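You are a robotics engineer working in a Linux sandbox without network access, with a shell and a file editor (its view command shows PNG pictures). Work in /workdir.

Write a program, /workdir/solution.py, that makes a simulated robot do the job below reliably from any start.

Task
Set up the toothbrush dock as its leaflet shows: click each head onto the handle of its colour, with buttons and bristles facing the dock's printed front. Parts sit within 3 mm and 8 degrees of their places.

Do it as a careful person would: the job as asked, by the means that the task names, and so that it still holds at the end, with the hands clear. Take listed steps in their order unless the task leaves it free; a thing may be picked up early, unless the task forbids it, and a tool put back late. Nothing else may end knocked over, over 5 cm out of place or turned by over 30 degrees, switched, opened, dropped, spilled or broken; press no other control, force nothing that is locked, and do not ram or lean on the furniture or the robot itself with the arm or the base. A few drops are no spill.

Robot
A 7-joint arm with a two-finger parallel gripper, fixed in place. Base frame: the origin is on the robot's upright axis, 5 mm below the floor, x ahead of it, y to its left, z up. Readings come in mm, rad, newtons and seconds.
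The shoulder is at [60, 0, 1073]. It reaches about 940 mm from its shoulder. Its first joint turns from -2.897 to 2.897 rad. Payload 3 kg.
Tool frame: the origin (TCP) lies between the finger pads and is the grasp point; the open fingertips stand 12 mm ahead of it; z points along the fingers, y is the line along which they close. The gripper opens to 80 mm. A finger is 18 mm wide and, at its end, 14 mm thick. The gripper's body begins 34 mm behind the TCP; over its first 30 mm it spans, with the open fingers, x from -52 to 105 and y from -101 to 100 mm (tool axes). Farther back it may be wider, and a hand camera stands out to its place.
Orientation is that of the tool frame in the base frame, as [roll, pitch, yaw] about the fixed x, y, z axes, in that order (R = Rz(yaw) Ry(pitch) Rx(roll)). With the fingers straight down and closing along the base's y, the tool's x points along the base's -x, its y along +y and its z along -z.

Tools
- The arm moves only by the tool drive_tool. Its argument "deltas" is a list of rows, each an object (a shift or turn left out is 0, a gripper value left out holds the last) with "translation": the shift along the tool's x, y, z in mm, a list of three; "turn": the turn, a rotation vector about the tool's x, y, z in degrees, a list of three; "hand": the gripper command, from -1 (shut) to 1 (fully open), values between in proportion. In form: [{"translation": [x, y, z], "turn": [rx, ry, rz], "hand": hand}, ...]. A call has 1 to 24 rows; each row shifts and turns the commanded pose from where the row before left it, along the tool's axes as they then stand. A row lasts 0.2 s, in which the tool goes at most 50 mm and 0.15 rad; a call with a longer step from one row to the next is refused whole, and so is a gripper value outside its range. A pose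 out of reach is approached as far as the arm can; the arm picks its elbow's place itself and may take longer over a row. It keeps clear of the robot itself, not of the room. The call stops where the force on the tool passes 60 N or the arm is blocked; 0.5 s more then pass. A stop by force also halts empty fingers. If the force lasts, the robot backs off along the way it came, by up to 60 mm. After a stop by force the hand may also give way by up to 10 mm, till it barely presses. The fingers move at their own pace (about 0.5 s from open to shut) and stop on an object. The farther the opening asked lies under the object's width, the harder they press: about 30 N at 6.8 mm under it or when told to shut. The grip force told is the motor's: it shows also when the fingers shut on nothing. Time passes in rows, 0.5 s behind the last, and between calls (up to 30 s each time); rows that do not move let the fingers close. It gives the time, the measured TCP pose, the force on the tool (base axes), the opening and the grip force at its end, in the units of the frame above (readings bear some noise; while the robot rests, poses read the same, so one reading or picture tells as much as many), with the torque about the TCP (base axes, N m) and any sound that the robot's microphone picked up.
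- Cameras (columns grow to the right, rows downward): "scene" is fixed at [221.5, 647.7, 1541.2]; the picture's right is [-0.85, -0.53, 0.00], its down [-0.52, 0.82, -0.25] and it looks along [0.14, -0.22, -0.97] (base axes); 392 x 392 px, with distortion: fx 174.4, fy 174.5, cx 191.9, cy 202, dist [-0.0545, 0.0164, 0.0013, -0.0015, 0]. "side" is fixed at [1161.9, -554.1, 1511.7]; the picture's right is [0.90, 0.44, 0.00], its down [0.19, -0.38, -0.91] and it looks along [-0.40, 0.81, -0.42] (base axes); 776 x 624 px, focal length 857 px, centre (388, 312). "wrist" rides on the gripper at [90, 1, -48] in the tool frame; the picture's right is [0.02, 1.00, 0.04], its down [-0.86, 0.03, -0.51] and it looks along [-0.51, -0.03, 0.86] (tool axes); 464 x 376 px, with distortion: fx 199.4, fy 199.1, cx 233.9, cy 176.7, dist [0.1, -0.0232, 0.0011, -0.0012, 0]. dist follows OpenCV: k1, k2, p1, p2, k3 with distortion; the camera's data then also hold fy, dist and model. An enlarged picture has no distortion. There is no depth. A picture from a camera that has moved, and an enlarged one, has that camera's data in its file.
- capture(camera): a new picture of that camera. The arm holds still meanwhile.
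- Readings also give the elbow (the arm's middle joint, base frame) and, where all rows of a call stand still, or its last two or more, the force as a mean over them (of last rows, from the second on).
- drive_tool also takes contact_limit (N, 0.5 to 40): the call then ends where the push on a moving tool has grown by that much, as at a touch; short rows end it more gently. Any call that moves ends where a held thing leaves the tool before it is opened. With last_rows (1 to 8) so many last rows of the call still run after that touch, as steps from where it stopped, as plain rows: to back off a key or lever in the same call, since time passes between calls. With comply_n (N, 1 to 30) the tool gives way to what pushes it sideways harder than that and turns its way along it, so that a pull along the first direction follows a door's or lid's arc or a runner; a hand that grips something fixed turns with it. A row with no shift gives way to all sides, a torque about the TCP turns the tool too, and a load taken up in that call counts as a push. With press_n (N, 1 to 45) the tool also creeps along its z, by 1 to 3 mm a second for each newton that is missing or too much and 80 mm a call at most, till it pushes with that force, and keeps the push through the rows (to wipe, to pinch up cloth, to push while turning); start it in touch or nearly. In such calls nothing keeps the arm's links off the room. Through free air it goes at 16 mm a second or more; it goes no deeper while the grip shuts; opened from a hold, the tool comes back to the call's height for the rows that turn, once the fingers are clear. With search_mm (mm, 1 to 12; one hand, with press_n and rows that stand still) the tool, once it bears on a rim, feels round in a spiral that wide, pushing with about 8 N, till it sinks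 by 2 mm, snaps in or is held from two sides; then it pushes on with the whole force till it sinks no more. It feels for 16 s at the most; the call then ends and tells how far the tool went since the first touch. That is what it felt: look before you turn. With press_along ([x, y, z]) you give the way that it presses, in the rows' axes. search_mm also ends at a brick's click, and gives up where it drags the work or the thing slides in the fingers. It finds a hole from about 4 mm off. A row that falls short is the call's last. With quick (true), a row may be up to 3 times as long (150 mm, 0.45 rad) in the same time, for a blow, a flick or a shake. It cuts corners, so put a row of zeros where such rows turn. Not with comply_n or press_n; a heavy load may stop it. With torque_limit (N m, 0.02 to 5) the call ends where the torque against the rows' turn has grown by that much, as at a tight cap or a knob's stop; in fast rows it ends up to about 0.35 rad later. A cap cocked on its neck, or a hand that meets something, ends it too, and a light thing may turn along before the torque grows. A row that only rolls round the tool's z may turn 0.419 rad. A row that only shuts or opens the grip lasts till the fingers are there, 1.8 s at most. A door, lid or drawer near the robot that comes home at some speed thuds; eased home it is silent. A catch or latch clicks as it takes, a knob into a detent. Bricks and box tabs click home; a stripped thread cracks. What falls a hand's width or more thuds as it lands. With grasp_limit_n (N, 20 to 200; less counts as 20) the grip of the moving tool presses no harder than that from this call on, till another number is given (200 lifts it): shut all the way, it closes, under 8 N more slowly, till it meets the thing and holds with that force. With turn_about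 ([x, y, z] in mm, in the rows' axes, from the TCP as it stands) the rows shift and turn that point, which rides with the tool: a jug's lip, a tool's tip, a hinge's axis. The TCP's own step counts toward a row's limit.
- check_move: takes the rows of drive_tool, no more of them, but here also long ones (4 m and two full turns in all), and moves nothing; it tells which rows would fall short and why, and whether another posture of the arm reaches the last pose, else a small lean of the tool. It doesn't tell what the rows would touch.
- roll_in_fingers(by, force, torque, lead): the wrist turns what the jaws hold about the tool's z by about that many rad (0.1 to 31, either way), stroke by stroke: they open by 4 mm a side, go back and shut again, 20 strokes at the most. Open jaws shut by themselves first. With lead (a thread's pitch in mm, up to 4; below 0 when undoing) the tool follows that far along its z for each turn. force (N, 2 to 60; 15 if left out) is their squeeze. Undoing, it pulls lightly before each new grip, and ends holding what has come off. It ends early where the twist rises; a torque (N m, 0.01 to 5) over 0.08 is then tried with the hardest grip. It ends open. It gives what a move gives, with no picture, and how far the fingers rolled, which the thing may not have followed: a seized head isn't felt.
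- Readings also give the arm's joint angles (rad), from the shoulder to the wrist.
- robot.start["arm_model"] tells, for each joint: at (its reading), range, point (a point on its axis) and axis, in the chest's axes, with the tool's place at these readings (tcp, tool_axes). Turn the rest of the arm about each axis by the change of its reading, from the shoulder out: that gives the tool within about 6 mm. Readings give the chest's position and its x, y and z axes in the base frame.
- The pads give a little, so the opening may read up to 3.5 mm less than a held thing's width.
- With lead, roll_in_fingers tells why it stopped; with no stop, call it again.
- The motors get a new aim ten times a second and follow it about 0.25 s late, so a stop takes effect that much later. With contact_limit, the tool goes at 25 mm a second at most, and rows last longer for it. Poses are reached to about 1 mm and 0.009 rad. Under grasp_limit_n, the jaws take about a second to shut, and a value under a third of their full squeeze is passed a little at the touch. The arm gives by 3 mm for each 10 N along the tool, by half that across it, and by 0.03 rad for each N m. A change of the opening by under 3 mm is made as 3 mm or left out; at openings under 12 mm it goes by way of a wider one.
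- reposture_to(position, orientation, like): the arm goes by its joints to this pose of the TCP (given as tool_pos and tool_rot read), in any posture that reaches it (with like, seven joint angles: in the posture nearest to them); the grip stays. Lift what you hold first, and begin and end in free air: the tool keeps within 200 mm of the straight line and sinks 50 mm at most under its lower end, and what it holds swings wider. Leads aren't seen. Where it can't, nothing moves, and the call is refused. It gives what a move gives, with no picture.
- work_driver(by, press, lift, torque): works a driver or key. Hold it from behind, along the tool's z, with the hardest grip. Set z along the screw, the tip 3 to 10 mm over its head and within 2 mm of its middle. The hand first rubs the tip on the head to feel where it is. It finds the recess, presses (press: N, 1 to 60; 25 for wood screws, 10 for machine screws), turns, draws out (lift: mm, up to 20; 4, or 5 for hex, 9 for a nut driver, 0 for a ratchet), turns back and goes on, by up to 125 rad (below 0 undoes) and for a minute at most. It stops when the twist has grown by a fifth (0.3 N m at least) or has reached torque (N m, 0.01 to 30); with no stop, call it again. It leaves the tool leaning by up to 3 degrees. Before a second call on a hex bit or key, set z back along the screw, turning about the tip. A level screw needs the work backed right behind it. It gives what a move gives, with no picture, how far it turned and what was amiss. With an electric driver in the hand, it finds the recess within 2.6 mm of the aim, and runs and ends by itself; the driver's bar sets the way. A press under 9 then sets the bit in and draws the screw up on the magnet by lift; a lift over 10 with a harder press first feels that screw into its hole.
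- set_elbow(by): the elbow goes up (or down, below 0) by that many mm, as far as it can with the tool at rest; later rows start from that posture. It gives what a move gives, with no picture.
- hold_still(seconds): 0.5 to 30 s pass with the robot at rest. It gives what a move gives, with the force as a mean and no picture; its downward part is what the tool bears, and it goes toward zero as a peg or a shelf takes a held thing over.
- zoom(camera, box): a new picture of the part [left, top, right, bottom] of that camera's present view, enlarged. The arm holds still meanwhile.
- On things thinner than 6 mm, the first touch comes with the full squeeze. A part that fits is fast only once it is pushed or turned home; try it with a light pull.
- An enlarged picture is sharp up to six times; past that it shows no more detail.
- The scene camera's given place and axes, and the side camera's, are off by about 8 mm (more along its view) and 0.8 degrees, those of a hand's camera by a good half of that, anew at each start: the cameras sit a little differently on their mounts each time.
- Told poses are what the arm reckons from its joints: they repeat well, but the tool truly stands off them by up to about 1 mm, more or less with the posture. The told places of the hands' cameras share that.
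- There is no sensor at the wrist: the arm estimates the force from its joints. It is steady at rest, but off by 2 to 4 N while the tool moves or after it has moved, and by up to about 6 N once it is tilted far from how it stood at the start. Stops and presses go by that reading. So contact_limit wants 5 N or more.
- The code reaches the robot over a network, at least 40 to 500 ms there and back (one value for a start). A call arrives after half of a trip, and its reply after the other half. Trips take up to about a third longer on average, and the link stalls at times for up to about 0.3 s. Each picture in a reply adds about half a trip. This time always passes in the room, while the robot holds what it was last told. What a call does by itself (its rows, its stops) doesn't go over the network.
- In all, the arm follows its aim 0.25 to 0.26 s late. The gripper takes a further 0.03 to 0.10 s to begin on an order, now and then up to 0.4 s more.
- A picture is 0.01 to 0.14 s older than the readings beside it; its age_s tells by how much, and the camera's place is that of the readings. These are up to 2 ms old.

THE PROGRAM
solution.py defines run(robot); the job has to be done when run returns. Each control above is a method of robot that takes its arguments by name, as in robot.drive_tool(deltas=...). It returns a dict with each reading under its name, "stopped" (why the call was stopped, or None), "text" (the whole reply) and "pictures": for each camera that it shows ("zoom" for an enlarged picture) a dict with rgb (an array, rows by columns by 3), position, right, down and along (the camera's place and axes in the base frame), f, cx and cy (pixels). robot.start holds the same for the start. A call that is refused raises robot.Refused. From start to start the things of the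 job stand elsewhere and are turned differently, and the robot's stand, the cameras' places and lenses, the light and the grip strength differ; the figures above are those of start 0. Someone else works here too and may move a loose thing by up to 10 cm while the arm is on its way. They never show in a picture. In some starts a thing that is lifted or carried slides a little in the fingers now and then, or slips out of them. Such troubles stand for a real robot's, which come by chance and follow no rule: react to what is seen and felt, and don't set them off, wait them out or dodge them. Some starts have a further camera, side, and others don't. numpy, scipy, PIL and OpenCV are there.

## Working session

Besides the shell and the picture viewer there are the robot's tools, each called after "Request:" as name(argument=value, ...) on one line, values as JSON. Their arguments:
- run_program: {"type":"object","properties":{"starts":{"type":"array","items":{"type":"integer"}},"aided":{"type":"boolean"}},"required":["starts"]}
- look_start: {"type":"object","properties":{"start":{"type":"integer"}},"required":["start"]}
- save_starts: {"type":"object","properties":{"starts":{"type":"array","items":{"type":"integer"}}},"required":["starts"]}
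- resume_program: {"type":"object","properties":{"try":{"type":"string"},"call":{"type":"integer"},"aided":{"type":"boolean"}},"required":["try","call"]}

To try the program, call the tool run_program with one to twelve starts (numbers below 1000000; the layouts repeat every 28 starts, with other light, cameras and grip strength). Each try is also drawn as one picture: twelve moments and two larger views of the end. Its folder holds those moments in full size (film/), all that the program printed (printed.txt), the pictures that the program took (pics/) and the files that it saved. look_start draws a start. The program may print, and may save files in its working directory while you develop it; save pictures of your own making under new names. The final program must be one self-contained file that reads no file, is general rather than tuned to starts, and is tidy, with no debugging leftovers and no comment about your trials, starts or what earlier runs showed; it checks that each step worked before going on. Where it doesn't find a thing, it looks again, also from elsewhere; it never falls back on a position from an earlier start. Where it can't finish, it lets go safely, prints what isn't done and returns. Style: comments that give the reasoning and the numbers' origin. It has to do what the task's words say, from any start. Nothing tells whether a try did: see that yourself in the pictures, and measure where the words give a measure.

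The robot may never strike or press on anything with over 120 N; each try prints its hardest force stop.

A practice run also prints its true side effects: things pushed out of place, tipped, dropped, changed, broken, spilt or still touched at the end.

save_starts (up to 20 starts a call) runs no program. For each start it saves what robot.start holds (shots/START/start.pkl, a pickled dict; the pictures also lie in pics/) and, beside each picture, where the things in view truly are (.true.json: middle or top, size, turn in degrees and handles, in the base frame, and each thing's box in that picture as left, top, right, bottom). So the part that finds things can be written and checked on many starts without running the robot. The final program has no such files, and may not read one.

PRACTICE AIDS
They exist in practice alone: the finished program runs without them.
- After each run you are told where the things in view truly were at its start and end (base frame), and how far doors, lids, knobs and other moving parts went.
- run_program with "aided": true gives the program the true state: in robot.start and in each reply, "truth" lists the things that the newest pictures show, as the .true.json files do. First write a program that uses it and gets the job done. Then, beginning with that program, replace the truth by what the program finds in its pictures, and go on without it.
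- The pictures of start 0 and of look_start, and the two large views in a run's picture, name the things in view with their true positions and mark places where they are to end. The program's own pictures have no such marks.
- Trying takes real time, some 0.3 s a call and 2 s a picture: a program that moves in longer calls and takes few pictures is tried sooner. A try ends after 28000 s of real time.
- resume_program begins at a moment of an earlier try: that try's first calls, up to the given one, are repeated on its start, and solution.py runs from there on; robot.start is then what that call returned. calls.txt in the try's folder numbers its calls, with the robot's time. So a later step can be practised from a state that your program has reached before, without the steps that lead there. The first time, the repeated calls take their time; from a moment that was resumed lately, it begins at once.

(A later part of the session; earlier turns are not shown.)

```bash
cd /workdir && ls && cat build.sh && wc -l src/* && cat src/s70_job.py
```

```text
bench
build.sh
dev.py
e1.py
e2.py
e3.py
ed.py
fault.sh
fl.sh
hy.py
jd.py
lay.py
lg.py
mont.py
ov.py
pics
plansim.py
res.sh
runs
shots
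slips.py
solution.py
src
src_bak_030
st.py
start0
t1.py
t2.py
t3.py
t4.py
v
#!/bin/bash
# ./build.sh dev | final
cd /workdir
if [ "$1" = final ]; then cat src/s[0-9]*.py | grep -v '#D$' > solution.py; else cat src/s[0-9]*.py src/xdebug.py $2 > solution.py; fi
python3 -c "import runpy; runpy.run_path('solution.py')" && wc -l solution.py
    95 src/s10_core.py
   117 src/s20_shape.py
    84 src/s25_models.py
   212 src/s30_view.py
    64 src/s35_find.py
   252 src/s37_depth.py
   194 src/s40_arm.py
    48 src/s45_eye.py
   147 src/s50_plan.py
   145 src/s55_parts.py
   292 src/s60_scene.py
   422 src/s70_job.py
    19 src/x1.py
    31 src/x2.py
    65 src/x3.py
    30 src/x4.py
     9 src/x5.py
    33 src/xbase.py
    46 src/xdebug.py
    47 src/xfault.py
    15 src/xresume.py
  2367 total
# ----------------------------------------------------------------------------
# The job
# ----------------------------------------------------------------------------

class Job:
    def __init__(self, robot):
        self.steps = leaflet_steps()
        self.parts = sum(self.steps, [])
        self.arm = Arm(robot)
        self.scene = Scene(self.arm, self.parts)
        self.eye = self.scene.eye
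        self.expected = None    # the hand's pose in the held part's frame, as far as it is known without looking
        self.slides = [0]       # by how many mm the part may have slid from there
        self.misses = []    # hand poses at which taking a part failed

    def do(self):
        """Works until all is seen in place. A job without mishap takes about 20 moves and checks."""
        troubles, unsure = [], True
        for _ in range(80):
            try:
                if unsure:
                    self.take_stock()
                unsure = False
                if self.work():
                    return
            except Trouble as trouble:
                note('TROUBLE', trouble)  #D
                troubles, unsure = [*troubles, str(trouble)], True
                self.back_off()
                if troubles.count(str(trouble)) > 3 or len(troubles) > 12:
                    raise
        raise Trouble('the parts do not stay in their places')

    def take_stock(self):
        if self.scene.measured:
            self.scene.follow_dock()
        else:
            self.scene.measure()
        if not self.arm.held:
            self.scene.seek()

    def work(self):
        """Makes the next move or check. Tells whether the job is done."""
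        if self.arm.held:
            self.put(self.plan([self.arm.held])[2])
            return False
        fallen = [part for part in self.scene.bodies() if lean(part.T) > 25]
        for step in [fallen, *self.steps]:
            todo = [part for part in step if not self.scene.sits(part)]
            if todo:
                part, grip, place = self.plan(todo)
                self.take(part, grip)
                self.put(place)
                return False
            if not all(part.checked for part in step):
                self.clear_dock()
                self.scene.inspect(step)
                return False
        # The spare heads are under the cover, and the last step has just been checked.
        return all(self.scene.inspect(step) for step in self.steps[1:-1])

    def clear_dock(self):
        """Takes what was only parked on the dock back to the tray, before later steps hem it in."""
        scene = self.scene
        for part in scene.docked():
            if scene.off_seat(part)[0] > 10 and scene.is_loose(part):
                taking = self.takes(part)
                rests = self.rests(part, scene.spots(part)[len(part.rests):], taking)
                _, grip, rest = scene.room(part).best_move(taking[:12], rests, part.rise)
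                if grip:
                    note('room', part.name, 0, 'back')  #D
                    self.take(part, grip)
                    self.put(rest)

    def back_off(self):
        arm = self.arm
        if arm.held:
            arm.jaws(0)    # the fingers may still be closing on nothing
            if arm.width < 2:
                self.scene.lose(arm.held)
                arm.forget_part()
        if self.scene.dock:
            arm.drive(straight(arm.aim, self.scene.room().drawn_in(shifted(arm.aim, UP * 2 * HOVER)), 10))

    def plan(self, parts):
        """(part, grip, place) for the first of these parts that has a free move."""
        for part in parts:
            if part.set_aside > min(other.set_aside for other in parts):    # it would be in the way again
                continue
            if part.T is None:
                raise Trouble(f'the {part.name} was not found')
            if part.clicked:    # pulling at it would draw its handle out of the dock
                raise Trouble(f'the {part.name} is clicked on, but does not sit true')
            cost, grip, place = self.next_move(part)
            note('plan', part.name, 1, cost, grip and gripinfo(grip), grip and self.scene.dock.own(place[:3, 3]), grip and lean(place))  #D
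            if grip:
                return part, grip, place
        if self.arm.held:
            return self.arm.held, self.arm.grip, self.nearest_rest()
        return self.make_room(min(parts, key=lambda part: part.set_aside))

    def goals(self, part):
        return [self.scene.place(part.seat, yaw) for yaw in range(0, 360, part.period)]

    def hinders(self, body, T, opening):
        return Room(self.arm, -np.inf, [body], NOTHING).risk(T, opening) == np.inf

    def ways(self, room, grips, places, loose):
        """(cost, hand pose, opening, the loose parts in the way) of these grips, best first."""
        ways = []
        for place in places:
            for cost, grip in room.options(grips, [place]):
                parts = [part for part in loose if self.hinders(part, place @ grip.approach, grip.opening)]
                cost += sum(5 + 5 * (part.set_aside + self.scene.sits(part)) for part in parts) + 10 * (not grip.rights)
                ways.append((cost, place @ grip.approach, grip.opening, parts))
        return sorted(ways, key=lambda way: way[0])

    def make_room(self, blocked):
        """(part, grip, rest) of a move that frees the hand's way to a part, or to that part's seat."""
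        scene = self.scene
        loose = [part for part in scene.bodies(blocked, scene.dock) if scene.is_loose(part) and part.set_aside < 3]
        bare = scene.room(blocked, *loose)
        to_part = self.ways(bare, blocked.all_grips(bare.cloud), [blocked.T], loose)
        to_seat = self.ways(bare, blocked.grips, self.goals(blocked), loose)
        ways = (to_seat if all(parts for *_, parts in to_seat) else []) + to_part
        for part in dict.fromkeys(part for *_, parts in ways for part in parts):
            taking = self.takes(part)
            on_dock, on_tray = np.split(scene.spots(part, 8), [len(part.rests)])
            for spot in (*on_tray, *on_dock[::-1]):    # the rests on the dock may be needed yet
                # Beyond the hand's widest part, and not just where it already is.
                if (norm((spot - blocked.middle())[:2]) > 130 and norm((spot - part.middle())[:2]) > 25
                        and not any(self.hinders(part.moved(pose(spot)), *way[1:3]) for way in to_seat[:1])):
                    _, grip, rest = scene.room(part).best_move(taking[:12], self.rests(part, [spot], taking), part.rise)
                    if grip:
                        note('room', part.name, len(taking), gripinfo(grip), scene.dock.own(spot))  #D
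                        part.set_aside += 1
                        return part, grip, rest
        raise Trouble(f'there is no free way to move the {blocked.name}')

    def nearest_rest(self):
        """The flat spot at which the held part is stood most easily."""
        part, grip = self.arm.held, self.arm.grip
        grip.rough = True
        rests = self.rests(part, self.scene.spots(part), [(0, grip)])
        _, found, rest = self.scene.room(part).best_move([(0, grip)], rests)
        if not found:
            raise Trouble(f'there is no free place to set the {part.name} down')
        return rest

    def next_move(self, part):
        """(cost, grip, place) of the part's next move, if possible straight to its seat.

        A part that stands turned the wrong way, or lies, may have no grip that will do at both ends.
        It is then stood at a rest, turned as suits, and taken anew. If it lies so that it cannot
        even be stood up, it is first laid down elsewhere."""
        scene, room = self.scene, self.scene.room(part)
        taking = [(0, self.arm.grip)] if self.arm.held else self.takes(part)
        goals = self.goals(part)
        move = room.best_move([option for option in taking if not option[1].rough], goals, part.rise)
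        if taking and move[0] > taking[0][0] + REGRIP + 3:    # else no regrip can be cheaper
            righting = [option for option in taking if option[1].rights]
            giving = room.options(part.grips, goals, part.rise)
            for spots in np.split(scene.spots(part), [len(part.rests)]):    # the dock before the tray
                move = room.regrip(righting, giving, self.rests(part, spots, righting), move)
                if move[1]:
                    return move
            if lean(part.T) > 80:
                return self.lay_elsewhere(part, taking)
        return move

    def lay_elsewhere(self, part, taking):
        """(cost, grip, place) of a move after which a lying part can be stood up.

        It is held as nearly level as the hand allows, and sinks the rest when it is let go."""
        room, spots = self.scene.room(part), self.scene.spots(part)
        rests, ways = self.rests(part, spots, taking), []
        for (cost, grip), tip in itertools.product(taking[:20:1 + min(len(taking) // 6, 3)], (0, -25, 25, -50, 50)):
            T = part.T @ grip.approach @ turn('y', tip) @ inverse(grip.T)
            if abs(lean(T) - 90) < min(abs(lean(part.T) - 90) + 5, 55):
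                ways.append((cost + abs(lean(T) - 90) / 8, grip, T))
        for cost, grip, T in sorted(ways, key=lambda way: way[0]):
            held, level = (part.on_origin(turn('y', sink) @ turn('z', -heading(T[:3, 2])) @ T)
                           for sink in (0, 90 - lean(T)))
            giving = [(other.cost, dataclasses.replace(other, T=inverse(held.T) @ level.T @ other.approach))
                      for other in sorted(level.rough_grips(NOTHING, [0]), key=lambda other: other.cost)
                      if other.rights and room.best_move([(0, other)], rests[::2])[1]]
            move = room.regrip([(cost, grip)], giving, self.rests(part, spots, taking, held.T))
            if move[1]:
                return move
        return NO_MOVE

    def takes(self, part):
        """(cost, grip) of the grips that are free now, best first. One like a failed one costs more."""
        def doubt(T):
            return sum(4 for miss in self.misses if shift_of(miss, T, 25) < 10)

        room = self.scene.room(part)
        options = [(cost + doubt(part.T @ grip.approach), grip)
                   for cost, grip in room.options(part.all_grips(room.cloud), [part.T])]
        return sorted(options, key=lambda option: option[0])

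    def rests(self, part, spots, taking, attitude=np.eye(4)):
        """The free poses of a part at these spots. Its seat is no rest for a rough grip."""
        room, rough = self.scene.room(part), any(grip.rough for _, grip in taking)
        rests = []
        for spot in spots:
            poses = [standing(spot, heading(self.scene.dock.T[:3, 0]) + yaw) @ attitude for yaw in range(0, 360, 15)]
            if not self.is_seat(part, spot):
                things = room.plan_view(spot[2])
                rests += [T for T in poses if things.query(part.moved(T).cloud()[:, :2])[0].min() > 3.5]
            elif not rough:
                rests += poses
        return rests

    def is_seat(self, part, spot):
        return norm(self.scene.dock.own(spot) - part.seat) < 1

    def hover(self, T, height):
        if not self.scene.travel(shifted(T, UP * height)):
            raise Trouble('a place was out of reach')

    def take(self, part, grip):
        arm, scene = self.arm, self.scene
        arm.jaws(grip.opening)
        self.hover(part.T @ grip.approach, HOVER)
        near = [other for other in scene.bodies(part, scene.dock)
                if norm(other.middle() - part.middle()) < 220 and other.last is None]
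        scene.review([self.eye.view()], near)
        if any(other.T is None for other in near):
            raise Trouble(f'something near the {part.name} has been moved')
        try:
            self.close_in(part, grip)
        except Trouble:
            self.misses.append(part.T @ grip.approach)
            scene.lose(part)
            arm.jaws(grip.opening)
            raise
        arm.held, arm.grip = part, dataclasses.replace(grip, width=arm.width)
        self.expected = grip.T @ pose((inverse(part.T @ grip.approach) @ arm.T)[:3, 3])
        self.slides = part.slides(self.expected, 0)
        arm.hold(self.expected)
        part.checked = False
        arm.go(shifted(arm.aim, UP * HOVER), step=8, contact_limit=25)

    def close_in(self, part, grip):
        """Looks from above, and again with the fingers beside the part, before they shut."""
        arm, others, views = self.arm, self.scene.bodies(part), []
        tipping = 0.05 if lean(part.T) > 4 else 0
        for _ in range(2):
            views.append(self.eye.view(part.corners(), 8))
            found = fit(part, views, others, (3, 3, 2, tipping, tipping, 0.1, 0), (5, 3, 1.5, 0.7))
            note(' see', deg(inverse(part.T) @ found.T), agreement(found, views[-1:], others), err(found))  #D
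            if agreement(found, views, others) < SEEN - 0.1:
                raise Trouble(f'the {part.name} is no longer where it was')
            part.T = found.T
            self.scene.ground(part)
            arm.ease(part.T @ grip.approach, 2, contact_limit=12)
        # Pinched hard by the very tips, a light part can shoot out.
        arm.jaws(0, grasp_limit_n=min(part.squeeze, 30) if grip.rough else part.squeeze)
        note(' shut', arm.width, grip.width, arm.reply['finger_force'])  #D
        # The pads give by up to 3.5 mm. The tube's edges give too, and the cup is not quite round.
        if not max(grip.width - max(5.5, grip.width / 4), 2) < arm.width < grip.width + max(3, grip.width / 8):
            raise Trouble(f'the fingers did not close on the {part.name}')

    def feel_slide(self):
        """Reads from the fingers' opening whether the held part has slid down, and how far."""
        arm, part, grip = self.arm, self.arm.held, self.arm.grip
        if arm.width < 2:
            raise Trouble(f'the {part.name} slipped out of the fingers')
        if grip.width - arm.width > 0.35:    # the reading wavers by 0.3 mm
            slides = part.slides(self.expected, grip.width - arm.width)
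            self.expected, self.slides = shifted(self.expected, UP * slides[0]), slides - slides[0]
            grip.width = arm.width
        arm.hold(self.expected)

    def in_hand(self, place):
        """Measures how the held part sits in the fingers. Gives the view, which also shows the place."""
        arm, part, grip = self.arm, self.arm.held, self.arm.grip
        self.feel_slide()
        view = self.eye.view([*part.corners(), place[:3, 3]], 8)
        found = find_held(part, view, self.scene.bodies(part), arm.T, self.slides, part.slim or grip.rough)
        note(' held', deg(inverse(part.T) @ found.T), agreement(found, [view], self.scene.bodies(part)), err(found), arm.width, arm.reply['finger_force'])  #D
        if agreement(found, [view], self.scene.bodies(part)) > SEEN - 0.15:
            arm.hold(inverse(found.T) @ arm.T)
        return view

    def sighted(self, place):
        """The place as it is seen beside the held part, so that the camera's errors cancel."""
        scene, part = self.scene, self.arm.held
        views = [self.in_hand(place)]
        if not scene.on_dock(part):
            return place
        views.append(self.eye.round_about(place[:3, 3], 130))
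        if part.base and self.is_seat(part, place[:3, 3]):
            base, spread = part.base, (1.5, 1.5, 0.4, 0.02, 0.02, 0, 0)
        else:
            base, spread = scene.dock, (2, 2, 0.4, 0, 0, 0.003, 0)
        found = fit(base, views, scene.bodies(base), spread, (3, 2, 1, 0.6))
        note(' base', deg(inverse(base.T) @ found.T), agreement(found, views, scene.bodies(base)))  #D
        if agreement(found, views, scene.bodies(base)) < SEEN - 0.1:
            if self.arm.grip.rough:    # so slanted, the camera may well look past the dock
                return place
            raise Trouble(f'the place for the {part.name} is not seen where it was')
        if base is part.base:
            return pose(found.at(UP * base.shape.high[2]) - UP * part.depth * part.scale, place[:3, :3])
        return found.T @ inverse(base.T) @ place

    def put(self, place):
        """Carries the held part to a place, lowers it till it bears, and lets go."""
        arm, part, grip = self.arm, self.arm.held, self.arm.grip
        seat = self.is_seat(part, place[:3, 3])
        depth, rise = (part.depth * part.scale, part.rise) if seat else (0, HOVER)
        self.feel_slide()
        self.hover(place @ grip.T, rise)
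        # If it lands on the rim twice, the aim is varied along the camera's line of sight.
        for aside in (0, 0, 1.3, -1.3):
            left = self.lower(place, depth, aside * np.cross(arm.T[:3, 1], UP))
            if left < (depth - 4 if part.base else depth / 2) or (not seat and left < 5):
                break
            arm.go(shifted(arm.aim, UP * (rise - depth)), step=10)
        else:
            grip.rough = True
            if not part.paint and part.last is not None and left > 50:    # the cover's closed end has met the heads
                grip.approach = self.expected = part.upending() @ grip.T
                arm.hold(self.expected)
            raise Trouble(f'the {part.name} does not go into its place')
        self.release(place)
        if seat and (not part.clicked if part.base else part.push > TOUCH and abs(left) > 2):
            self.press(part)
        if lean(place) > 45:    # it may roll when it is let go
            self.scene.lose(part)
            self.scene.seek()

    def release(self, place):
        """Lets go and rises past the part's top. Bristles can catch on a pad, which would then lift the
        part again; where there is room, a short wipe downward and a wide opening free them."""
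        arm, room, part, opening = self.arm, self.scene.room(), self.arm.held, self.arm.grip.opening
        arm.jaws(opening)
        part.T = place
        arm.forget_part()
        rise = max(part.cloud()[:, 2].max() + 5 - lowest(fingers(opening), arm.aim).min(), HOVER)
        low, high = shifted(arm.aim, -2.5 * UP), shifted(arm.aim, rise * UP)
        if room.clearance(low, opening) > 3:
            arm.go(low, step=2)
        for wider in (opening + 16, opening + 8):
            if wider < 52 and all(room.clearance(T, wider) > 4 for T in [low, *straight(low, high, 15)]):
                arm.jaws(wider)
                break
        arm.go(high, step=10, contact_limit=15)

    def lower(self, place, depth, aside):
        """One try at lowering the held part. Gives the mm that it then still lacks."""
        arm, part, grip = self.arm, self.arm.held, self.arm.grip
        self.sighted(place)
        T = place @ grip.T
        if self.scene.room(part).clearance(T, arm.width) < -1 or arm.spare(T) < -5:
            raise Trouble(f'the {part.name} has slid so far that the hand would not be free')
        if arm.drive(straight(arm.aim, shifted(T, UP * (depth + 6)), 10), contact_limit=12):
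            T = shifted(self.sighted(place), aside) @ grip.T
            self.push_home(part, T, depth)
        if arm.width < 2:
            raise Trouble(f'the {part.name} slipped out of the fingers')
        left = (arm.T - T)[2, 3]
        if left > max(0.8 * depth, 3):    # it stands on the rim, which tells how low it truly hangs
            self.expected[2, 3], self.slides = grip.T[2, 3] + min(left - depth, 10), [0]
        return left

    def push_home(self, part, T, depth):
        """Lowers the hand from just over the seat's rim toward T, until the part bears.

        The arm gives like a spring, so each 3 mm of aim past a touch add about 5 N."""
        arm = self.arm
        arm.ease(shifted(T, UP * (depth + 2)))
        unloaded = arm.force
        deepest = -39
        if not depth:    # bare fingertips would meet a flat top far too hard
            ground = part.moved(T @ inverse(arm.grip.T)).cloud()[:, 2].min()
            deepest = max(ground + 1.5 - lowest(fingers(arm.grip.opening), T).min(), -18)
        for height in [*np.arange(depth - 3, deepest, -3.0), deepest]:
            arm.drive([shifted(T, UP * height)] * 3)
            # A seat guides the part from the side; on the flat, a push from any side is enough.
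            left, force = (arm.T - T)[2, 3], (arm.force - unloaded)[2] if depth else norm(arm.force - unloaded)
            note('   push', height, left, force, (arm.T - T)[:2, 3])  #D
            part.clicked |= bool(part.base and depth) and arm.heard('snap', 'click')
            if left > 0.8 * depth or not depth:    # on a rim or on the flat, more force would only do harm
                enough = 9
            else:
                home = part.clicked if part.base else left < 2
                enough = part.push / 2 if home else part.push
            if (force > enough and abs(left - height) > 2) or left < (-4 if depth else -12) or arm.reply['stopped']:
                break
        arm.go(shifted(T, UP * left), step=4)

    def press(self, part):
        """Presses a part home with the shut fingertips, where the grip alone could not."""
        arm = self.arm
        arm.jaws(0)
        T = pose(part.at(UP * part.shape.high[2]), arm.T[:3, :3]) @ pose(-12 * UP)
        self.push_home(part, T, part.depth * part.scale)
        arm.go(shifted(arm.aim, UP * HOVER), step=10)

    def let_go(self):
        if self.arm.held:
            self.put(self.nearest_rest())

    def report(self):
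        for part in self.parts:
            if not part.checked:
                print(f'Not done: the {part.name} has not been seen in its place.')
            elif part.base and not part.clicked:
                print(f'Not done: the {part.name} was not heard to click.')


def run(robot):
    job = Job(robot)
    DEBUG['job'] = job  #D
    for action in (job.do, job.let_go):
        try:
            action()
        except Exception as trouble:    # whatever it is, a held part still has to be set down
            print(f'Stopped: {trouble}.')
    job.report()
```

```bash
cd /workdir && cat src/s60_scene.py
```

```text
# ----------------------------------------------------------------------------
# The scene: what stands where
# ----------------------------------------------------------------------------

# (side, slant, distance) of views that together show a thing from all round.
ALL_ROUND = [(-60, 35, 280), (20, 35, 280), (100, 35, 280), (180, 25, 280)]


class Scene:
    def __init__(self, arm, parts):
        self.arm, self.eye, self.parts = arm, Eye(arm), parts
        self.dock, self.measured = None, False
        self.clouds, self.clutter = [], NOTHING
        self.tray = Body(TRAY)

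    def bodies(self, *but):
        return [body for body in (self.dock, *self.parts) if body.T is not None and body not in but]

    def room(self, *but):
        tray = [] if self.tray.T is None else [self.tray]
        return Room(self.arm, self.dock.T[2, 3], self.bodies(self.arm.held, *but) + tray, self.clutter)

    def place(self, spot, yaw=0):
        return self.dock.T @ standing(np.multiply(spot, self.dock.scale), yaw)

    def on_dock(self, part):
        return floor_at(self.dock.own(part.T[:3, 3])) == PLATE

    def docked(self):
        return list(filter(self.on_dock, self.bodies(self.dock, self.arm.held)))

    def is_loose(self, part):
        """Whether it can be lifted without taking something else along."""
        return not (part.clicked or any(other.clicked and other.base is part for other in self.parts)
                    or (part.under and self.sits(part.under)))

    def spots(self, part, count=3):
        """The part's rests on the dock, then the places on the tray that have most room."""
        spots = list(self.dock.at(part.rests))
        if self.tray.T is not None:
            grid = self.tray.at(list(itertools.product(range(-120, 121, 10), range(-70, 71, 10), [TRAY_FLOOR])))
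            for spot in grid[np.argsort(-self.room(part).plan_view(grid[0, 2]).query(grid[:, :2])[0])]:
                if len(spots) < len(part.rests) + count and all(norm(spot - other) > 45 for other in spots):
                    spots.append(spot)
        return np.array(spots)

    def aloft(self, bearing, tilt=0):
        """A hand pose in front of the counter, as high as its tallest things, with the upper arm upright."""
        return standing(self.arm.shoulder, bearing) @ hand_pose((420 + 2 * tilt, 0, 110), 0, tilt)

    def travel(self, T):
        """Takes the hand to T round all that is known. Tells whether T was within reach."""
        arm, room = self.arm, self.room()
        for again in (False, True):
            if arm.wound_up() and (again or not arm.held):    # a part goes out over the floor only at need
                if arm.drive(room.route(self.aloft(np.clip(arm.bearing(arm.T[:3, 3]), -60, 60)))):
                    arm.unwind()
            arrived = arm.drive(room.route(T))
            if arm.reply['stopped']:
                raise Trouble(f"a move ended early ({arm.reply['stopped']})")
            if arrived or not arm.wound_up():
                break
        return arrived

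    def face(self, place, side, slant, distance, steps=()):
        """Turns the camera on a place, from `side` degrees off the dock's front, if it can."""
        T = self.eye.stance(place, heading(self.dock.T[:3, 1]) + side, slant, distance, self.room(), steps)
        return T is not None and (self.travel(T) or norm((self.arm.T - T)[:3, 3]) < 30)

    def circle(self, place, radius, stances):
        return [self.eye.round_about(place, radius) for stance in stances if self.face(place, *stance)]

    def sidesteps(self, place):
        """Views for a relief, from high over the counter's front."""
        steps = [(0, 0, 0), (50, 0, 20), (0, 45, 0), (-40, 0, -15), (0, -60, 0)]
        if not any(self.face(place, side, 35, 380, steps) for side in (0, -30, 30)):
            return []
        middle = self.arm.aim
        views = [self.eye.round_about(place, 300) for step in steps if self.arm.move(middle @ pose(step))]
        return views if len(views) > 3 else []

    def add_clutter(self, *clouds):
        """Keeps the points that stand high and belong to no known body, each as a column.

        False matches lie thinly, so they are weeded out of each cloud before they can add up."""
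        floor = self.dock.T[2, 3] + 32    # the hand's body seldom comes lower
        self.clouds += [thinned(cloud[cloud[:, 2] > floor], 5) for cloud in clouds]
        self.clouds = [cloud[apart(cloud, self.bodies(), 22)] for cloud in self.clouds]
        points = np.concatenate([cloud[cKDTree(cloud).query_ball_point(cloud, 22, return_length=True) >= 18]
                                 for cloud in self.clouds])
        columns = (points[:, None] - np.outer(np.arange(0, 400, 8), UP)).reshape(-1, 3)
        self.clutter = thinned(columns[columns[:, 2] > floor], 8)

    def spot_dock(self, scale=1.0):
        """Sweeps the hand camera round, beginning where the fixed camera is aimed."""
        arm, fixed = self.arm, self.arm.robot.start['pictures']['scene']
        first = arm.bearing(np.add(fixed['position'], np.multiply(fixed['along'], 700)))
        go = self.travel if self.dock else arm.move
        # No step is so wide that its chord would pass close to the robot's body.
        for tilt, swing in itertools.product((10, 25), (0, -25, 25, 50, 80, 10, -50, -80, -35)):
            if go(self.aloft(first + swing, tilt)):
                score, dock = find_dock(self.eye.view(), scale)
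                if score > SEEN:
                    return dock
        raise Trouble('the dock was not found')

    def measure(self):
        """Finds the dock and what stands round it, and calibrates the camera on the way."""
        self.dock = self.spot_dock()
        sets = [views for views in (self.sidesteps(self.dock.at((x, 0, 110))) for x in (-130, 130)) if views]
        far = [view for views in sets for view in views[::2]]
        self.eye.mount, self.dock = calibrate(far, self.dock)
        self.map(sets)
        near = self.circle(self.dock.at((-15, 0, 30)), 160,
                           [(0, 50, 280), (-70, 30, 230), (0, 20, 200), (80, 30, 230), (170, 30, 230)])
        self.eye.mount, self.dock = calibrate(far[::2] + near, self.dock)
        note('cal', deg(self.eye.mount), self.dock.T[:3, 3], self.dock.scale, len(near))  #D
        self.map(sets)
        for body in (self.tray, *self.parts):
            body.scale = self.dock.scale
        self.measured = True

    def map(self, sets):
        for view in itertools.chain(*sets):
            view.T = view.told @ self.eye.mount
        self.clouds = []
        self.add_clutter(*(relief(views)[0] for views in sets))

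    def follow_dock(self):
        """Measures the dock anew, and looks round for it if it is gone from its place."""
        for _ in range(2):
            views = self.circle(self.dock.at((0, 0, 50)), 190, [(-35, 30, 280), (30, 30, 280)])
            for x, y in itertools.product((0, -16, 16), repeat=2):
                found = fit(self.dock.moved(self.place((x, y, 0))), views, self.bodies(self.dock),
                            (9, 9, 0, 0, 0, 0.05, 0), (9, 5, 3, 1.5, 0.8))
                if self.confirms(views, found):
                    note('dock anew', x, y, found.T[:3, 3])  #D
                    self.move_dock(found)
                    return self.review(views, self.docked())
            found = self.spot_dock(self.dock.scale)
            found.T[2, 3] = self.dock.T[2, 3]
            self.move_dock(found)
        raise Trouble('the dock could not be measured')

    def confirms(self, views, dock):
        """Whether the views show the dock at this pose. What stands on it hides much of it, but counts too."""
        bodies = [dock, *(part.moved(dock.T @ inverse(self.dock.T) @ part.T) for part in self.docked())]
        screens = bodies + self.bodies(self.dock, *self.docked())
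        met, total = np.sum([tally(body, views, [other for other in screens if other is not body], 1)
                             for body in bodies], 0)
        note('confirm', met / (total + 8))  #D
        return met > (SEEN - 0.05) * (total + 8)

    def move_dock(self, dock):
        """Takes over a new pose of the dock; what stands on it goes along."""
        for part in self.docked():
            part.T = dock.T @ inverse(self.dock.T) @ part.T
        self.dock = dock

    def lose(self, part):
        part.last, part.T, part.checked = part.T[:3, 3], None, False

    def review(self, views, parts):
        """Notes which of these parts are gone: the views should show them, and do not."""
        for part in parts:
            if not (part.under and self.sits(part.under)):
                # Within 3.5 mm there is mostly some edge or other, but none of the part's colour.
                met, total = tally(part, views, self.bodies(part), 3.5, part.shape.paint == (part.paint or 'clear'))
                note(' review', part.name, met / (total + 1e-6), total) if met < 0.7 * total else 0  #D
                if met < 0.42 * (total - 45):    # a sliver may be hidden by something unknown
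                    self.lose(part)

    def missing(self):
        """Tall before short, so that a handle is not taken for the head of its colour."""
        return sorted((part for part in self.parts if part.T is None),
                      key=lambda part: (not part.paint, -part.shape.high[2]))

    def seek(self):
        """Looks for what is missing: where it was last, round what turns up, then along the counter."""
        places = [part.last for part in self.missing() if part.last is not None]
        places += list(self.dock.at([(x, y, 0) for y in (30, 250, -110) for x in (-390, -620, -150, 150, 400)]))
        while places and self.missing():
            found = self.look_round(np.r_[places.pop(0)[:2], self.dock.T[2, 3] + 70])
            if found:
                places.insert(0, np.mean([part.middle() for part in found], 0))

    def look_round(self, place):
        """Gives the missing parts that it finds round this place."""
        views = self.sidesteps(place)
        if not views:
            return []
        # What falls may knock its neighbours over.
        self.review(views[::2], [part for part in self.bodies(self.dock) if norm(part.middle() - place) < 270])
        missing = self.missing()
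        cloud = relief(views)
        self.add_clutter(cloud[0])
        cloud = within(cloud, place, 270)    # farther out, few of the views show a thing
        found, close = self.identify(missing, cloud, views[::2]), []
        if found:
            middle, radius = cv2.minEnclosingCircle(np.float32([part.middle()[:2] for part in found]))
            close = self.circle(np.r_[middle, self.dock.T[2, 3] + 55], radius + 75, ALL_ROUND)
            self.identify(missing, cloud, views[:1] + close)
        self.follow_tray(views[::2] + close)
        for part in self.missing():
            if part.last is not None or len(self.missing()) < 3:    # else this is just the wrong place
                # Much else is as pale as the cover, so it is sought in a smaller patch at a time.
                self.identify_fallen(part, cloud if part.paint else within(cloud, place, 180), views[::2])
        self.add_clutter()
        return [part for part in missing if part.T is not None]

    def follow_tray(self, views):
        feet = [part.T[:3, 3] for part in self.bodies(self.dock)
                if part.shape.high[2] > 100 and lean(part.T) < 4 and not self.on_dock(part)]
        score, tray = find_tray(self.tray, feet, views, self.bodies())
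        note('tray', score, tray.T is not None and tray.T[:3, 3], [t['centre'] for t in DEBUG['truth'] if t['name'] == 'toothbrush tray'])  #D
        if score > SEEN + 0.05:
            self.tray = tray

    def identify(self, parts, cloud, views):
        for part in parts:
            score, found = find_standing(part, cloud, views, self.bodies(part), self.dock)
            part.T = found.T if score > SEEN + 0.05 else None
            note('found', part.name, len(views), score, found and err(found))  #D
        return [part for part in parts if part.T is not None]

    def identify_fallen(self, part, cloud, views):
        """A first match from afar only tells where to take a closer look."""
        score, found = find_fallen(part, cloud, views, self.bodies(), self.dock)
        note('fallen?', part.name, score, found and err(found))  #D
        if score > SEEN - 0.15:
            size = part.shape.high[2]
            views = self.circle(found.middle(), size / 2 + 45, ALL_ROUND) + views[:1]
            score, found = find_fallen(part, within(cloud, found.middle(), size), views, self.bodies(), self.dock)
            note('fallen!', part.name, len(views), score, found and err(found))  #D
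            if score > SEEN + 0.05:
                if not part.paint and part.last is not None:
                    found = toppled(found, part.last)
                part.T = found.T if lean(found.T) > 4 else standing(found.T[:3, 3], heading(found.T[:3, 0]))
                self.ground(part)

    def ground(self, part):
        """Raises a part that was measured to lie a little inside the counter, the tray or the dock."""
        sunk = -self.dock.own(part.cloud())[:, 2].min()
        for body, level in ((self.tray, TRAY_FLOOR), (self.dock, PLATE)):
            if body.T is not None:
                points = body.own(part.cloud())
                over = np.all(abs(points[:, :2]) < body.shape.high[:2] - 4, 1)
                sunk = np.max(level - points[over, 2], initial=sunk)
        part.T = shifted(part.T, UP * np.clip(sunk * part.scale, 0, 3))

    def off_seat(self, part):
        """By how many mm and degrees a part is off its place on the dock."""
        T = inverse(self.place(part.seat)) @ part.T
        middle = (0, 0, part.shape.high[2] / 2)
        turned = abs(wrap(heading(T[:3, 0]), part.period)) if part.period >= 180 else 0
        return norm(carry(T, middle) - middle), max(turned, lean(T))

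    def sits(self, part):
        """The task allows 3 mm and 8 degrees. A part has to keep well within that at first, which
        leaves room for the measuring error; after that it is left alone up to the limit."""
        return part.T is not None and np.all(np.less(self.off_seat(part), (3, 7) if part.checked else (2.2, 5)))

    def inspect(self, parts):
        """Measures these parts afresh from the dock's front. Tells whether all of them sit well."""
        corners = np.concatenate([part.corners() for part in parts])
        corners = np.r_[corners, self.dock.at([(-65, -45, PLATE), (100, 40, PLATE)])]
        middle = (corners.min(0) + corners.max(0)) / 2
        views = list(itertools.islice((self.eye.view(corners) for side in (-40, 10, 45, -15)
                                       if self.face(middle, side, 45, 260)), 2))
        dock = fit(self.dock, views, self.bodies(self.dock), (2, 2, 2, 0, 0, 0.005, 0), (3, 1.5, 0.8))
        if not self.confirms(views, dock):
            raise Trouble('the dock is not seen at its place')
        for view in views:    # the dock cannot have risen, so that much is the camera's error
            view.T = shifted(view.T, UP * (self.dock.T - dock.T)[2, 3])
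        dock.T[2, 3] = self.dock.T[2, 3]
        self.move_dock(dock)
        for part in parts:
            others = self.bodies(part)
            found = fit(part, views, others, (2, 2, 4, 0.03, 0.03, 0.1, 0), (5, 3, 1.5, 0.8))
            if part.period == 360:
                turned = best_fit(spun(found), views, others, (1, 1, 1, 0.01, 0.01, 0.2, 0), 3)[1]
                if merit(turned, views, others) > merit(found, views, others) + 0.05:
                    found = turned
            score = likeness(found, views, others)
            note('inspect', part.name, len(views), score, *self.off_seat(found), err(found))  #D
            part.T = found.T
            if score < SEEN - 0.1:
                self.lose(part)
            part.checked = self.sits(part)
        return all(part.checked for part in parts)
```

```bash
cd /workdir && cat src/s55_parts.py && cat hy.py && grep -h '^.*inspect' runs/03[012]*/printed.txt | head -20
```

```text
@dataclasses.dataclass(eq=False)
class Part(Body):
    """A part of the set. Places and sizes are at scale 1; T is None while it is not found."""

    name: str
    shape: Shape
    paint: str
    seat: tuple              # its foot's place on the dock
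    depth: float             # how far it goes into or onto that seat
    holds: list              # (hand yaws, the pads' middle, cost) in its own frame
    waists: list             # (hand yaws, height, cost): where to take it when it lies
    rests: list              # places on the dock where it stands safely, turned any way
    slim: bool = False       # so round that it can wobble between the pads
    period: int = 360        # the turn after which it looks the same
    squeeze: float = 200     # N; 200 is the full grip, 20 the lightest
    push: float = TOUCH      # N, the most that seating it may take
    rise: float = HOVER      # from how high it has to come straight down to its seat
    base: Body = None        # the handle that it clicks onto
    under: Body = None       # the cover that will hide it
    T: np.ndarray = None
    scale: float = 1.0
    last: np.ndarray = None  # where its foot was when it went missing
    checked: bool = False    # seen in its seat since it was put there
    clicked: bool = False
    set_aside: int = 0       # how often it has been moved to make room for another part

    def clears_hand(self, T):
        return gap(HAND, carry(inverse(T), self.shape.cloud * self.scale), 4) > 3

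    def between_pads(self, T, reach=9):
        """How far along the closing line its surface lies, within reach of the pads' middle."""
        x, y, z = (carry(inverse(T), np.r_[self.shape.points, self.shape.cloud] * self.scale) - PADS).T
        return np.r_[0, y[(abs(x) < reach) & (abs(z) < reach)]]

    def girth(self, T, reach=9):
        return np.ptp(self.between_pads(T, reach))

    def slides(self, T, narrowing):
        """The slides down through the pads that would let the fingers close by so much, likeliest first.

        Where the part tapers, this tells a slide better than a picture does."""
        losses = self.girth(T) - np.array([self.girth(shifted(T, UP * slide)) for slide in range(45)])
        if losses[5] < 0.3 and narrowing < 2:    # on straight sides the pads have merely settled
            narrowing = 0
        misses = abs(losses - narrowing)
        fitting = np.flatnonzero(misses < misses.min() + 0.3)
        return fitting[:22:3] if len(fitting) > 7 else np.array([misses.argmin()])

    def grips(self):
        """Grips from above, for the part as it stands."""
        grips = []
        for yaws, middle, cost in self.holds:
            for yaw, tilt in itertools.product(yaws, range(-60, 61, 10)):
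                T = hand_pose(np.multiply(middle, self.scale), yaw, tilt) @ pose(-PADS)
                if self.clears_hand(T):
                    width = self.girth(T)
                    grips.append(Grip(T, T, width, width + 7, cost + (tilt / 25) ** 2))
        return grips

    def all_grips(self, things):
        """things: the points of all else that is known."""
        tipped = lean(self.T)
        return (self.grips if tipped < 25 else []) + (self.rough_grips(things) if tipped > 8 else [])

    def pinch(self, T, things, cost, skew=0, roll=0):
        """The rough grip at T, or so far over it that the closing fingertips pass over all else.

        The pads will swing the part round by `skew` degrees and roll it by `roll`. None if they
        would not reach its widest place; a grip is dear unless they reach 2.5 mm past it."""
        up, pads = self.T[2, :3], pose(carry(T, PADS))
        swing = pads @ twist([0, 0, 0, *np.radians(skew) * up]) @ inverse(pads)
        if skew and not apart(things[things[:, 2] > self.middle()[2]], [self.moved(self.T @ swing)], 1.5).all():
            cost += 12    # swinging round, it would shove a neighbour
        widest = self.girth(turn('z', roll) @ T, 6.5)
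        least = max(self.cloud()[:, 2].min() + 2.3 - lowest(fingers(0), self.T @ T).min(), 0)
        for lift in least + np.array([0, 0.7, 1.5, 2.5, 4, 6, 9, 12, 15, 18]):
            approach, shut = (way @ shifted(T, up * lift) for way in (swing, turn('z', roll)))
            lack = max(widest - self.girth(shut, 6.5), 0)
            if lack > 0.9:
                break
            loose, tight = self.between_pads(approach, 13), self.between_pads(shut)
            approach, shut = (P @ pose((0, (y.min() + y.max()) / 2, 0)) for P, y in ((approach, loose), (shut, tight)))
            width, opening = np.ptp(tight), np.ptp(loose) + 5
            swept = np.concatenate([fingers(stage) for stage in np.linspace(width, opening, 3)])
            if gap(swept, carry(inverse(self.T @ approach), things), 3) > 2.1:
                cost += abs(skew) / 8 + abs(roll) / 15 + lift / 4 + 25 * lack
                return Grip(approach, shut, width, opening, cost, rough=True)
        return None

    def rough_grips(self, things, skews=(0, -20, 20, -40, 40)):
        """Grips for the part as it lies or leans.

        Across it, the hand slants toward its foot, so that taking and standing it up share the
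        quarter turn. End to end it can only be lifted out of a gap and laid down elsewhere."""
        grips, things = [], things[~apart(things, [self], 60)]
        for (yaws, height, cost), way, slant in itertools.product(self.waists, (1, -1), (-30, -15, 0, 17, 34)):
            yaw, tilt = heading(-way * self.T[2, :3]), way * (lean(self.T) - slant)
            roll = min((wrap(square - yaw) for square in yaws), key=abs)
            T = hand_pose(UP * height * self.scale, yaw, tilt) @ pose(-PADS)
            if abs(roll) < 50:
                grips += [self.pinch(T, things, cost + (tilt / 40) ** 2, skew, roll) for skew in skews]
        for way, slant in itertools.product((90, -90), (0, -20, 20)) if lean(self.T) > 80 else ():
            T = hand_pose(self.middle(), heading(self.T[:3, 2]) + way, slant) @ pose(-PADS)
            grips.append(self.pinch(inverse(self.T) @ T, things, 8))
        ground = self.cloud()[:, 2].min()
        return [grip for grip in grips if grip and lowest(HAND, self.T @ grip.approach).min() > ground + 2
                and grip.opening < 81 and self.clears_hand(grip.approach) and self.clears_hand(grip.T)]


def leaflet_steps():
    """The parts, grouped by the leaflet's steps 2 to 6; within a step their order is free."""
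    faces, sides, all_round, any_way = (0, 180), (90, 270), range(0, 360, 15), range(360)
    plate = [(-112, 0, PLATE), (-17.5, -35, PLATE), (-62, -34, PLATE)]

    cover = Part('cover', COVER, None, (76, 24, PLATE), 8,
                 [(faces, (x, 0, 74), abs(x) / 15) for x in (0, -15, 15)] + [(sides, (0, 0, 74), 0.5)],
                 [(faces + sides, z, 0) for z in (50, 68)], [(-112, 0, 28), plate[1]],
                 period=180, squeeze=38, push=35, rise=95)
    # A head is held by its disc; off the pads' middle, if a neighbour stands close.
    head = ([(faces, (x, -2.9, 59), abs(x) / 2) for x in (0, -4, 4)]
            + [(sides, (0, y, 59), 1 + abs(y) / 2) for y in (0, -5, 5)],
            [(any_way, 9, 3), (any_way, 20, 1), (any_way, 44, 4), (sides, 59, 0), (faces, 59, 2)])
    spares = [Part(f'{side} yellow head', head_shape('yellow'), 'yellow', (x, 24, 28), 18, *head, plate,
                   slim=True, push=25, under=cover) for side, x in (('right', 88), ('left', 64))]
    floss = Part('floss box', FLOSS, 'orange', (62, -33, PLATE), 10,
                 [(faces, (x, 0, 36), abs(x) / 10) for x in (0, -13, 13)] + [(sides, (0, 0, 37), 1)],
                 [(faces + sides, z, abs(36 - z) / 10) for z in (11, 22, 34, 39)], plate, period=180, squeeze=45)
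    tube = Part('toothpaste tube', TUBE, 'green', (128, -22, PLATE), 14,
                [(faces, (0, 0, 90), 0), (faces, (0, 0, 97), 2)],
                [(faces + sides, z, abs(z - 60) / 15) for z in (30, 45, 60, 75, 90)], plate,
                slim=True, period=180, squeeze=26)
    cup = Part('cup', CUP, 'blue', (-112, 0, PLATE), 8, [(all_round[::2], (0, 0, 64), 0)],
               [(any_way, 44, 0), (any_way, 53, 2), (any_way, 62, 7)], plate[:2], period=45, squeeze=20)
    handles = [Part(f'{paint} handle', handle_shape(paint), paint, (x, 10, PLATE), 22,
                    # As low as the shaft lets the hand come, for higher up it tapers ever more.
                    [(all_round, (0, 0, z), (z - 104) / 4) for z in (104, 107, 109, 111, 113)],
                    [(any_way, z, abs(z - 70) / 30) for z in (52, 70, 88)], [(x, 10, PLATE), *plate[1:]],
                    slim=True, rise=105)    # so high, its foot shows clear of the socket of its colour
               for paint, x in (('teal', -45), ('pink', 10))]
    heads = [Part(f'{handle.paint} head', head_shape(handle.paint), handle.paint, (*handle.seat[:2], PLATE + 122),
                  22, *head, plate[1:], slim=True, push=46, base=handle) for handle in handles]
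    return [spares, [cover], [tube, floss, cup], handles, heads]


import glob,pickle,os,re,sys,numpy as np
W=lambda a:(a+180)%360-180
rows=[]
for d in sorted(glob.glob('runs/0*')):
    if d[5:8]<'016' or not os.path.exists(d+'/log.txt') or not os.path.exists(d+'/data.pkl'): continue
    L=open(d+'/log.txt').read()
    if 'DROP' in L: continue
    D=pickle.load(open(d+'/data.pkl','rb')); P={p[0]:p for p in D['pics']}
    def ty(n,name,after=True):
        for k in sorted(P) if after else sorted(P)[::-1]:
            if (k>=n if after else k<=n) and P[k][4]:
                t={x['name']:x for x in P[k][4]}
                if name in t and 'toothbrush dock' in t: return W(t[name]['yaw']-t['toothbrush dock']['yaw'])
    part=None; cur={}
    for l in L.split('\n'):
        m=re.match(r'(\d+) (plan|room) ([a-z ]+) \d',l)
        if m:
            part=m[3]
            if 'handle' in part and '[' in l: cur[part]=dict(g=l.split('[')[1].split()[0])
        if part and 'handle' in part and part in cur:
            y=re.search(r'yaw (-?\d+)',l)
            if ' see ' in l and y: cur[part]['see']=int(y[1])
            if ' held ' in l and y: cur[part]['held']=int(y[1])
        m=re.match(r'(\d+) inspect (\w+) handle \d \S+ \S+ (\S+) .*yaw (-?\d+)',l)
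        if m and m[2]+' handle' in cur:
            c=cur.pop(m[2]+' handle'); nm=m[2]+' toothbrush handle'
            rows.append((float(c['g']),c.get('see'),c.get('held'),ty(int(m[1]),nm),int(m[4]),ty(10**6,nm,False),ty(10**6,m[2]+' brush head',False)))
A=np.array([[np.nan if x is None else x for x in r] for r in rows]); A[abs(A[:,6])>20,6]=np.nan
print('grip see held placed insp_err final head'); print(len(A),np.nanmean(A,0).round(1),np.nanstd(A,0).round(1),np.nanmax(abs(A),0))
print([tuple(int(x) if x==x else None for x in r) for r in A if abs(r[3])>=4 or abs(r[5])>=4])
print('final-placed',np.nanstd(A[:,5]-A[:,3]),'held-see',np.nanstd(A[:,2]-A[:,1]))
```

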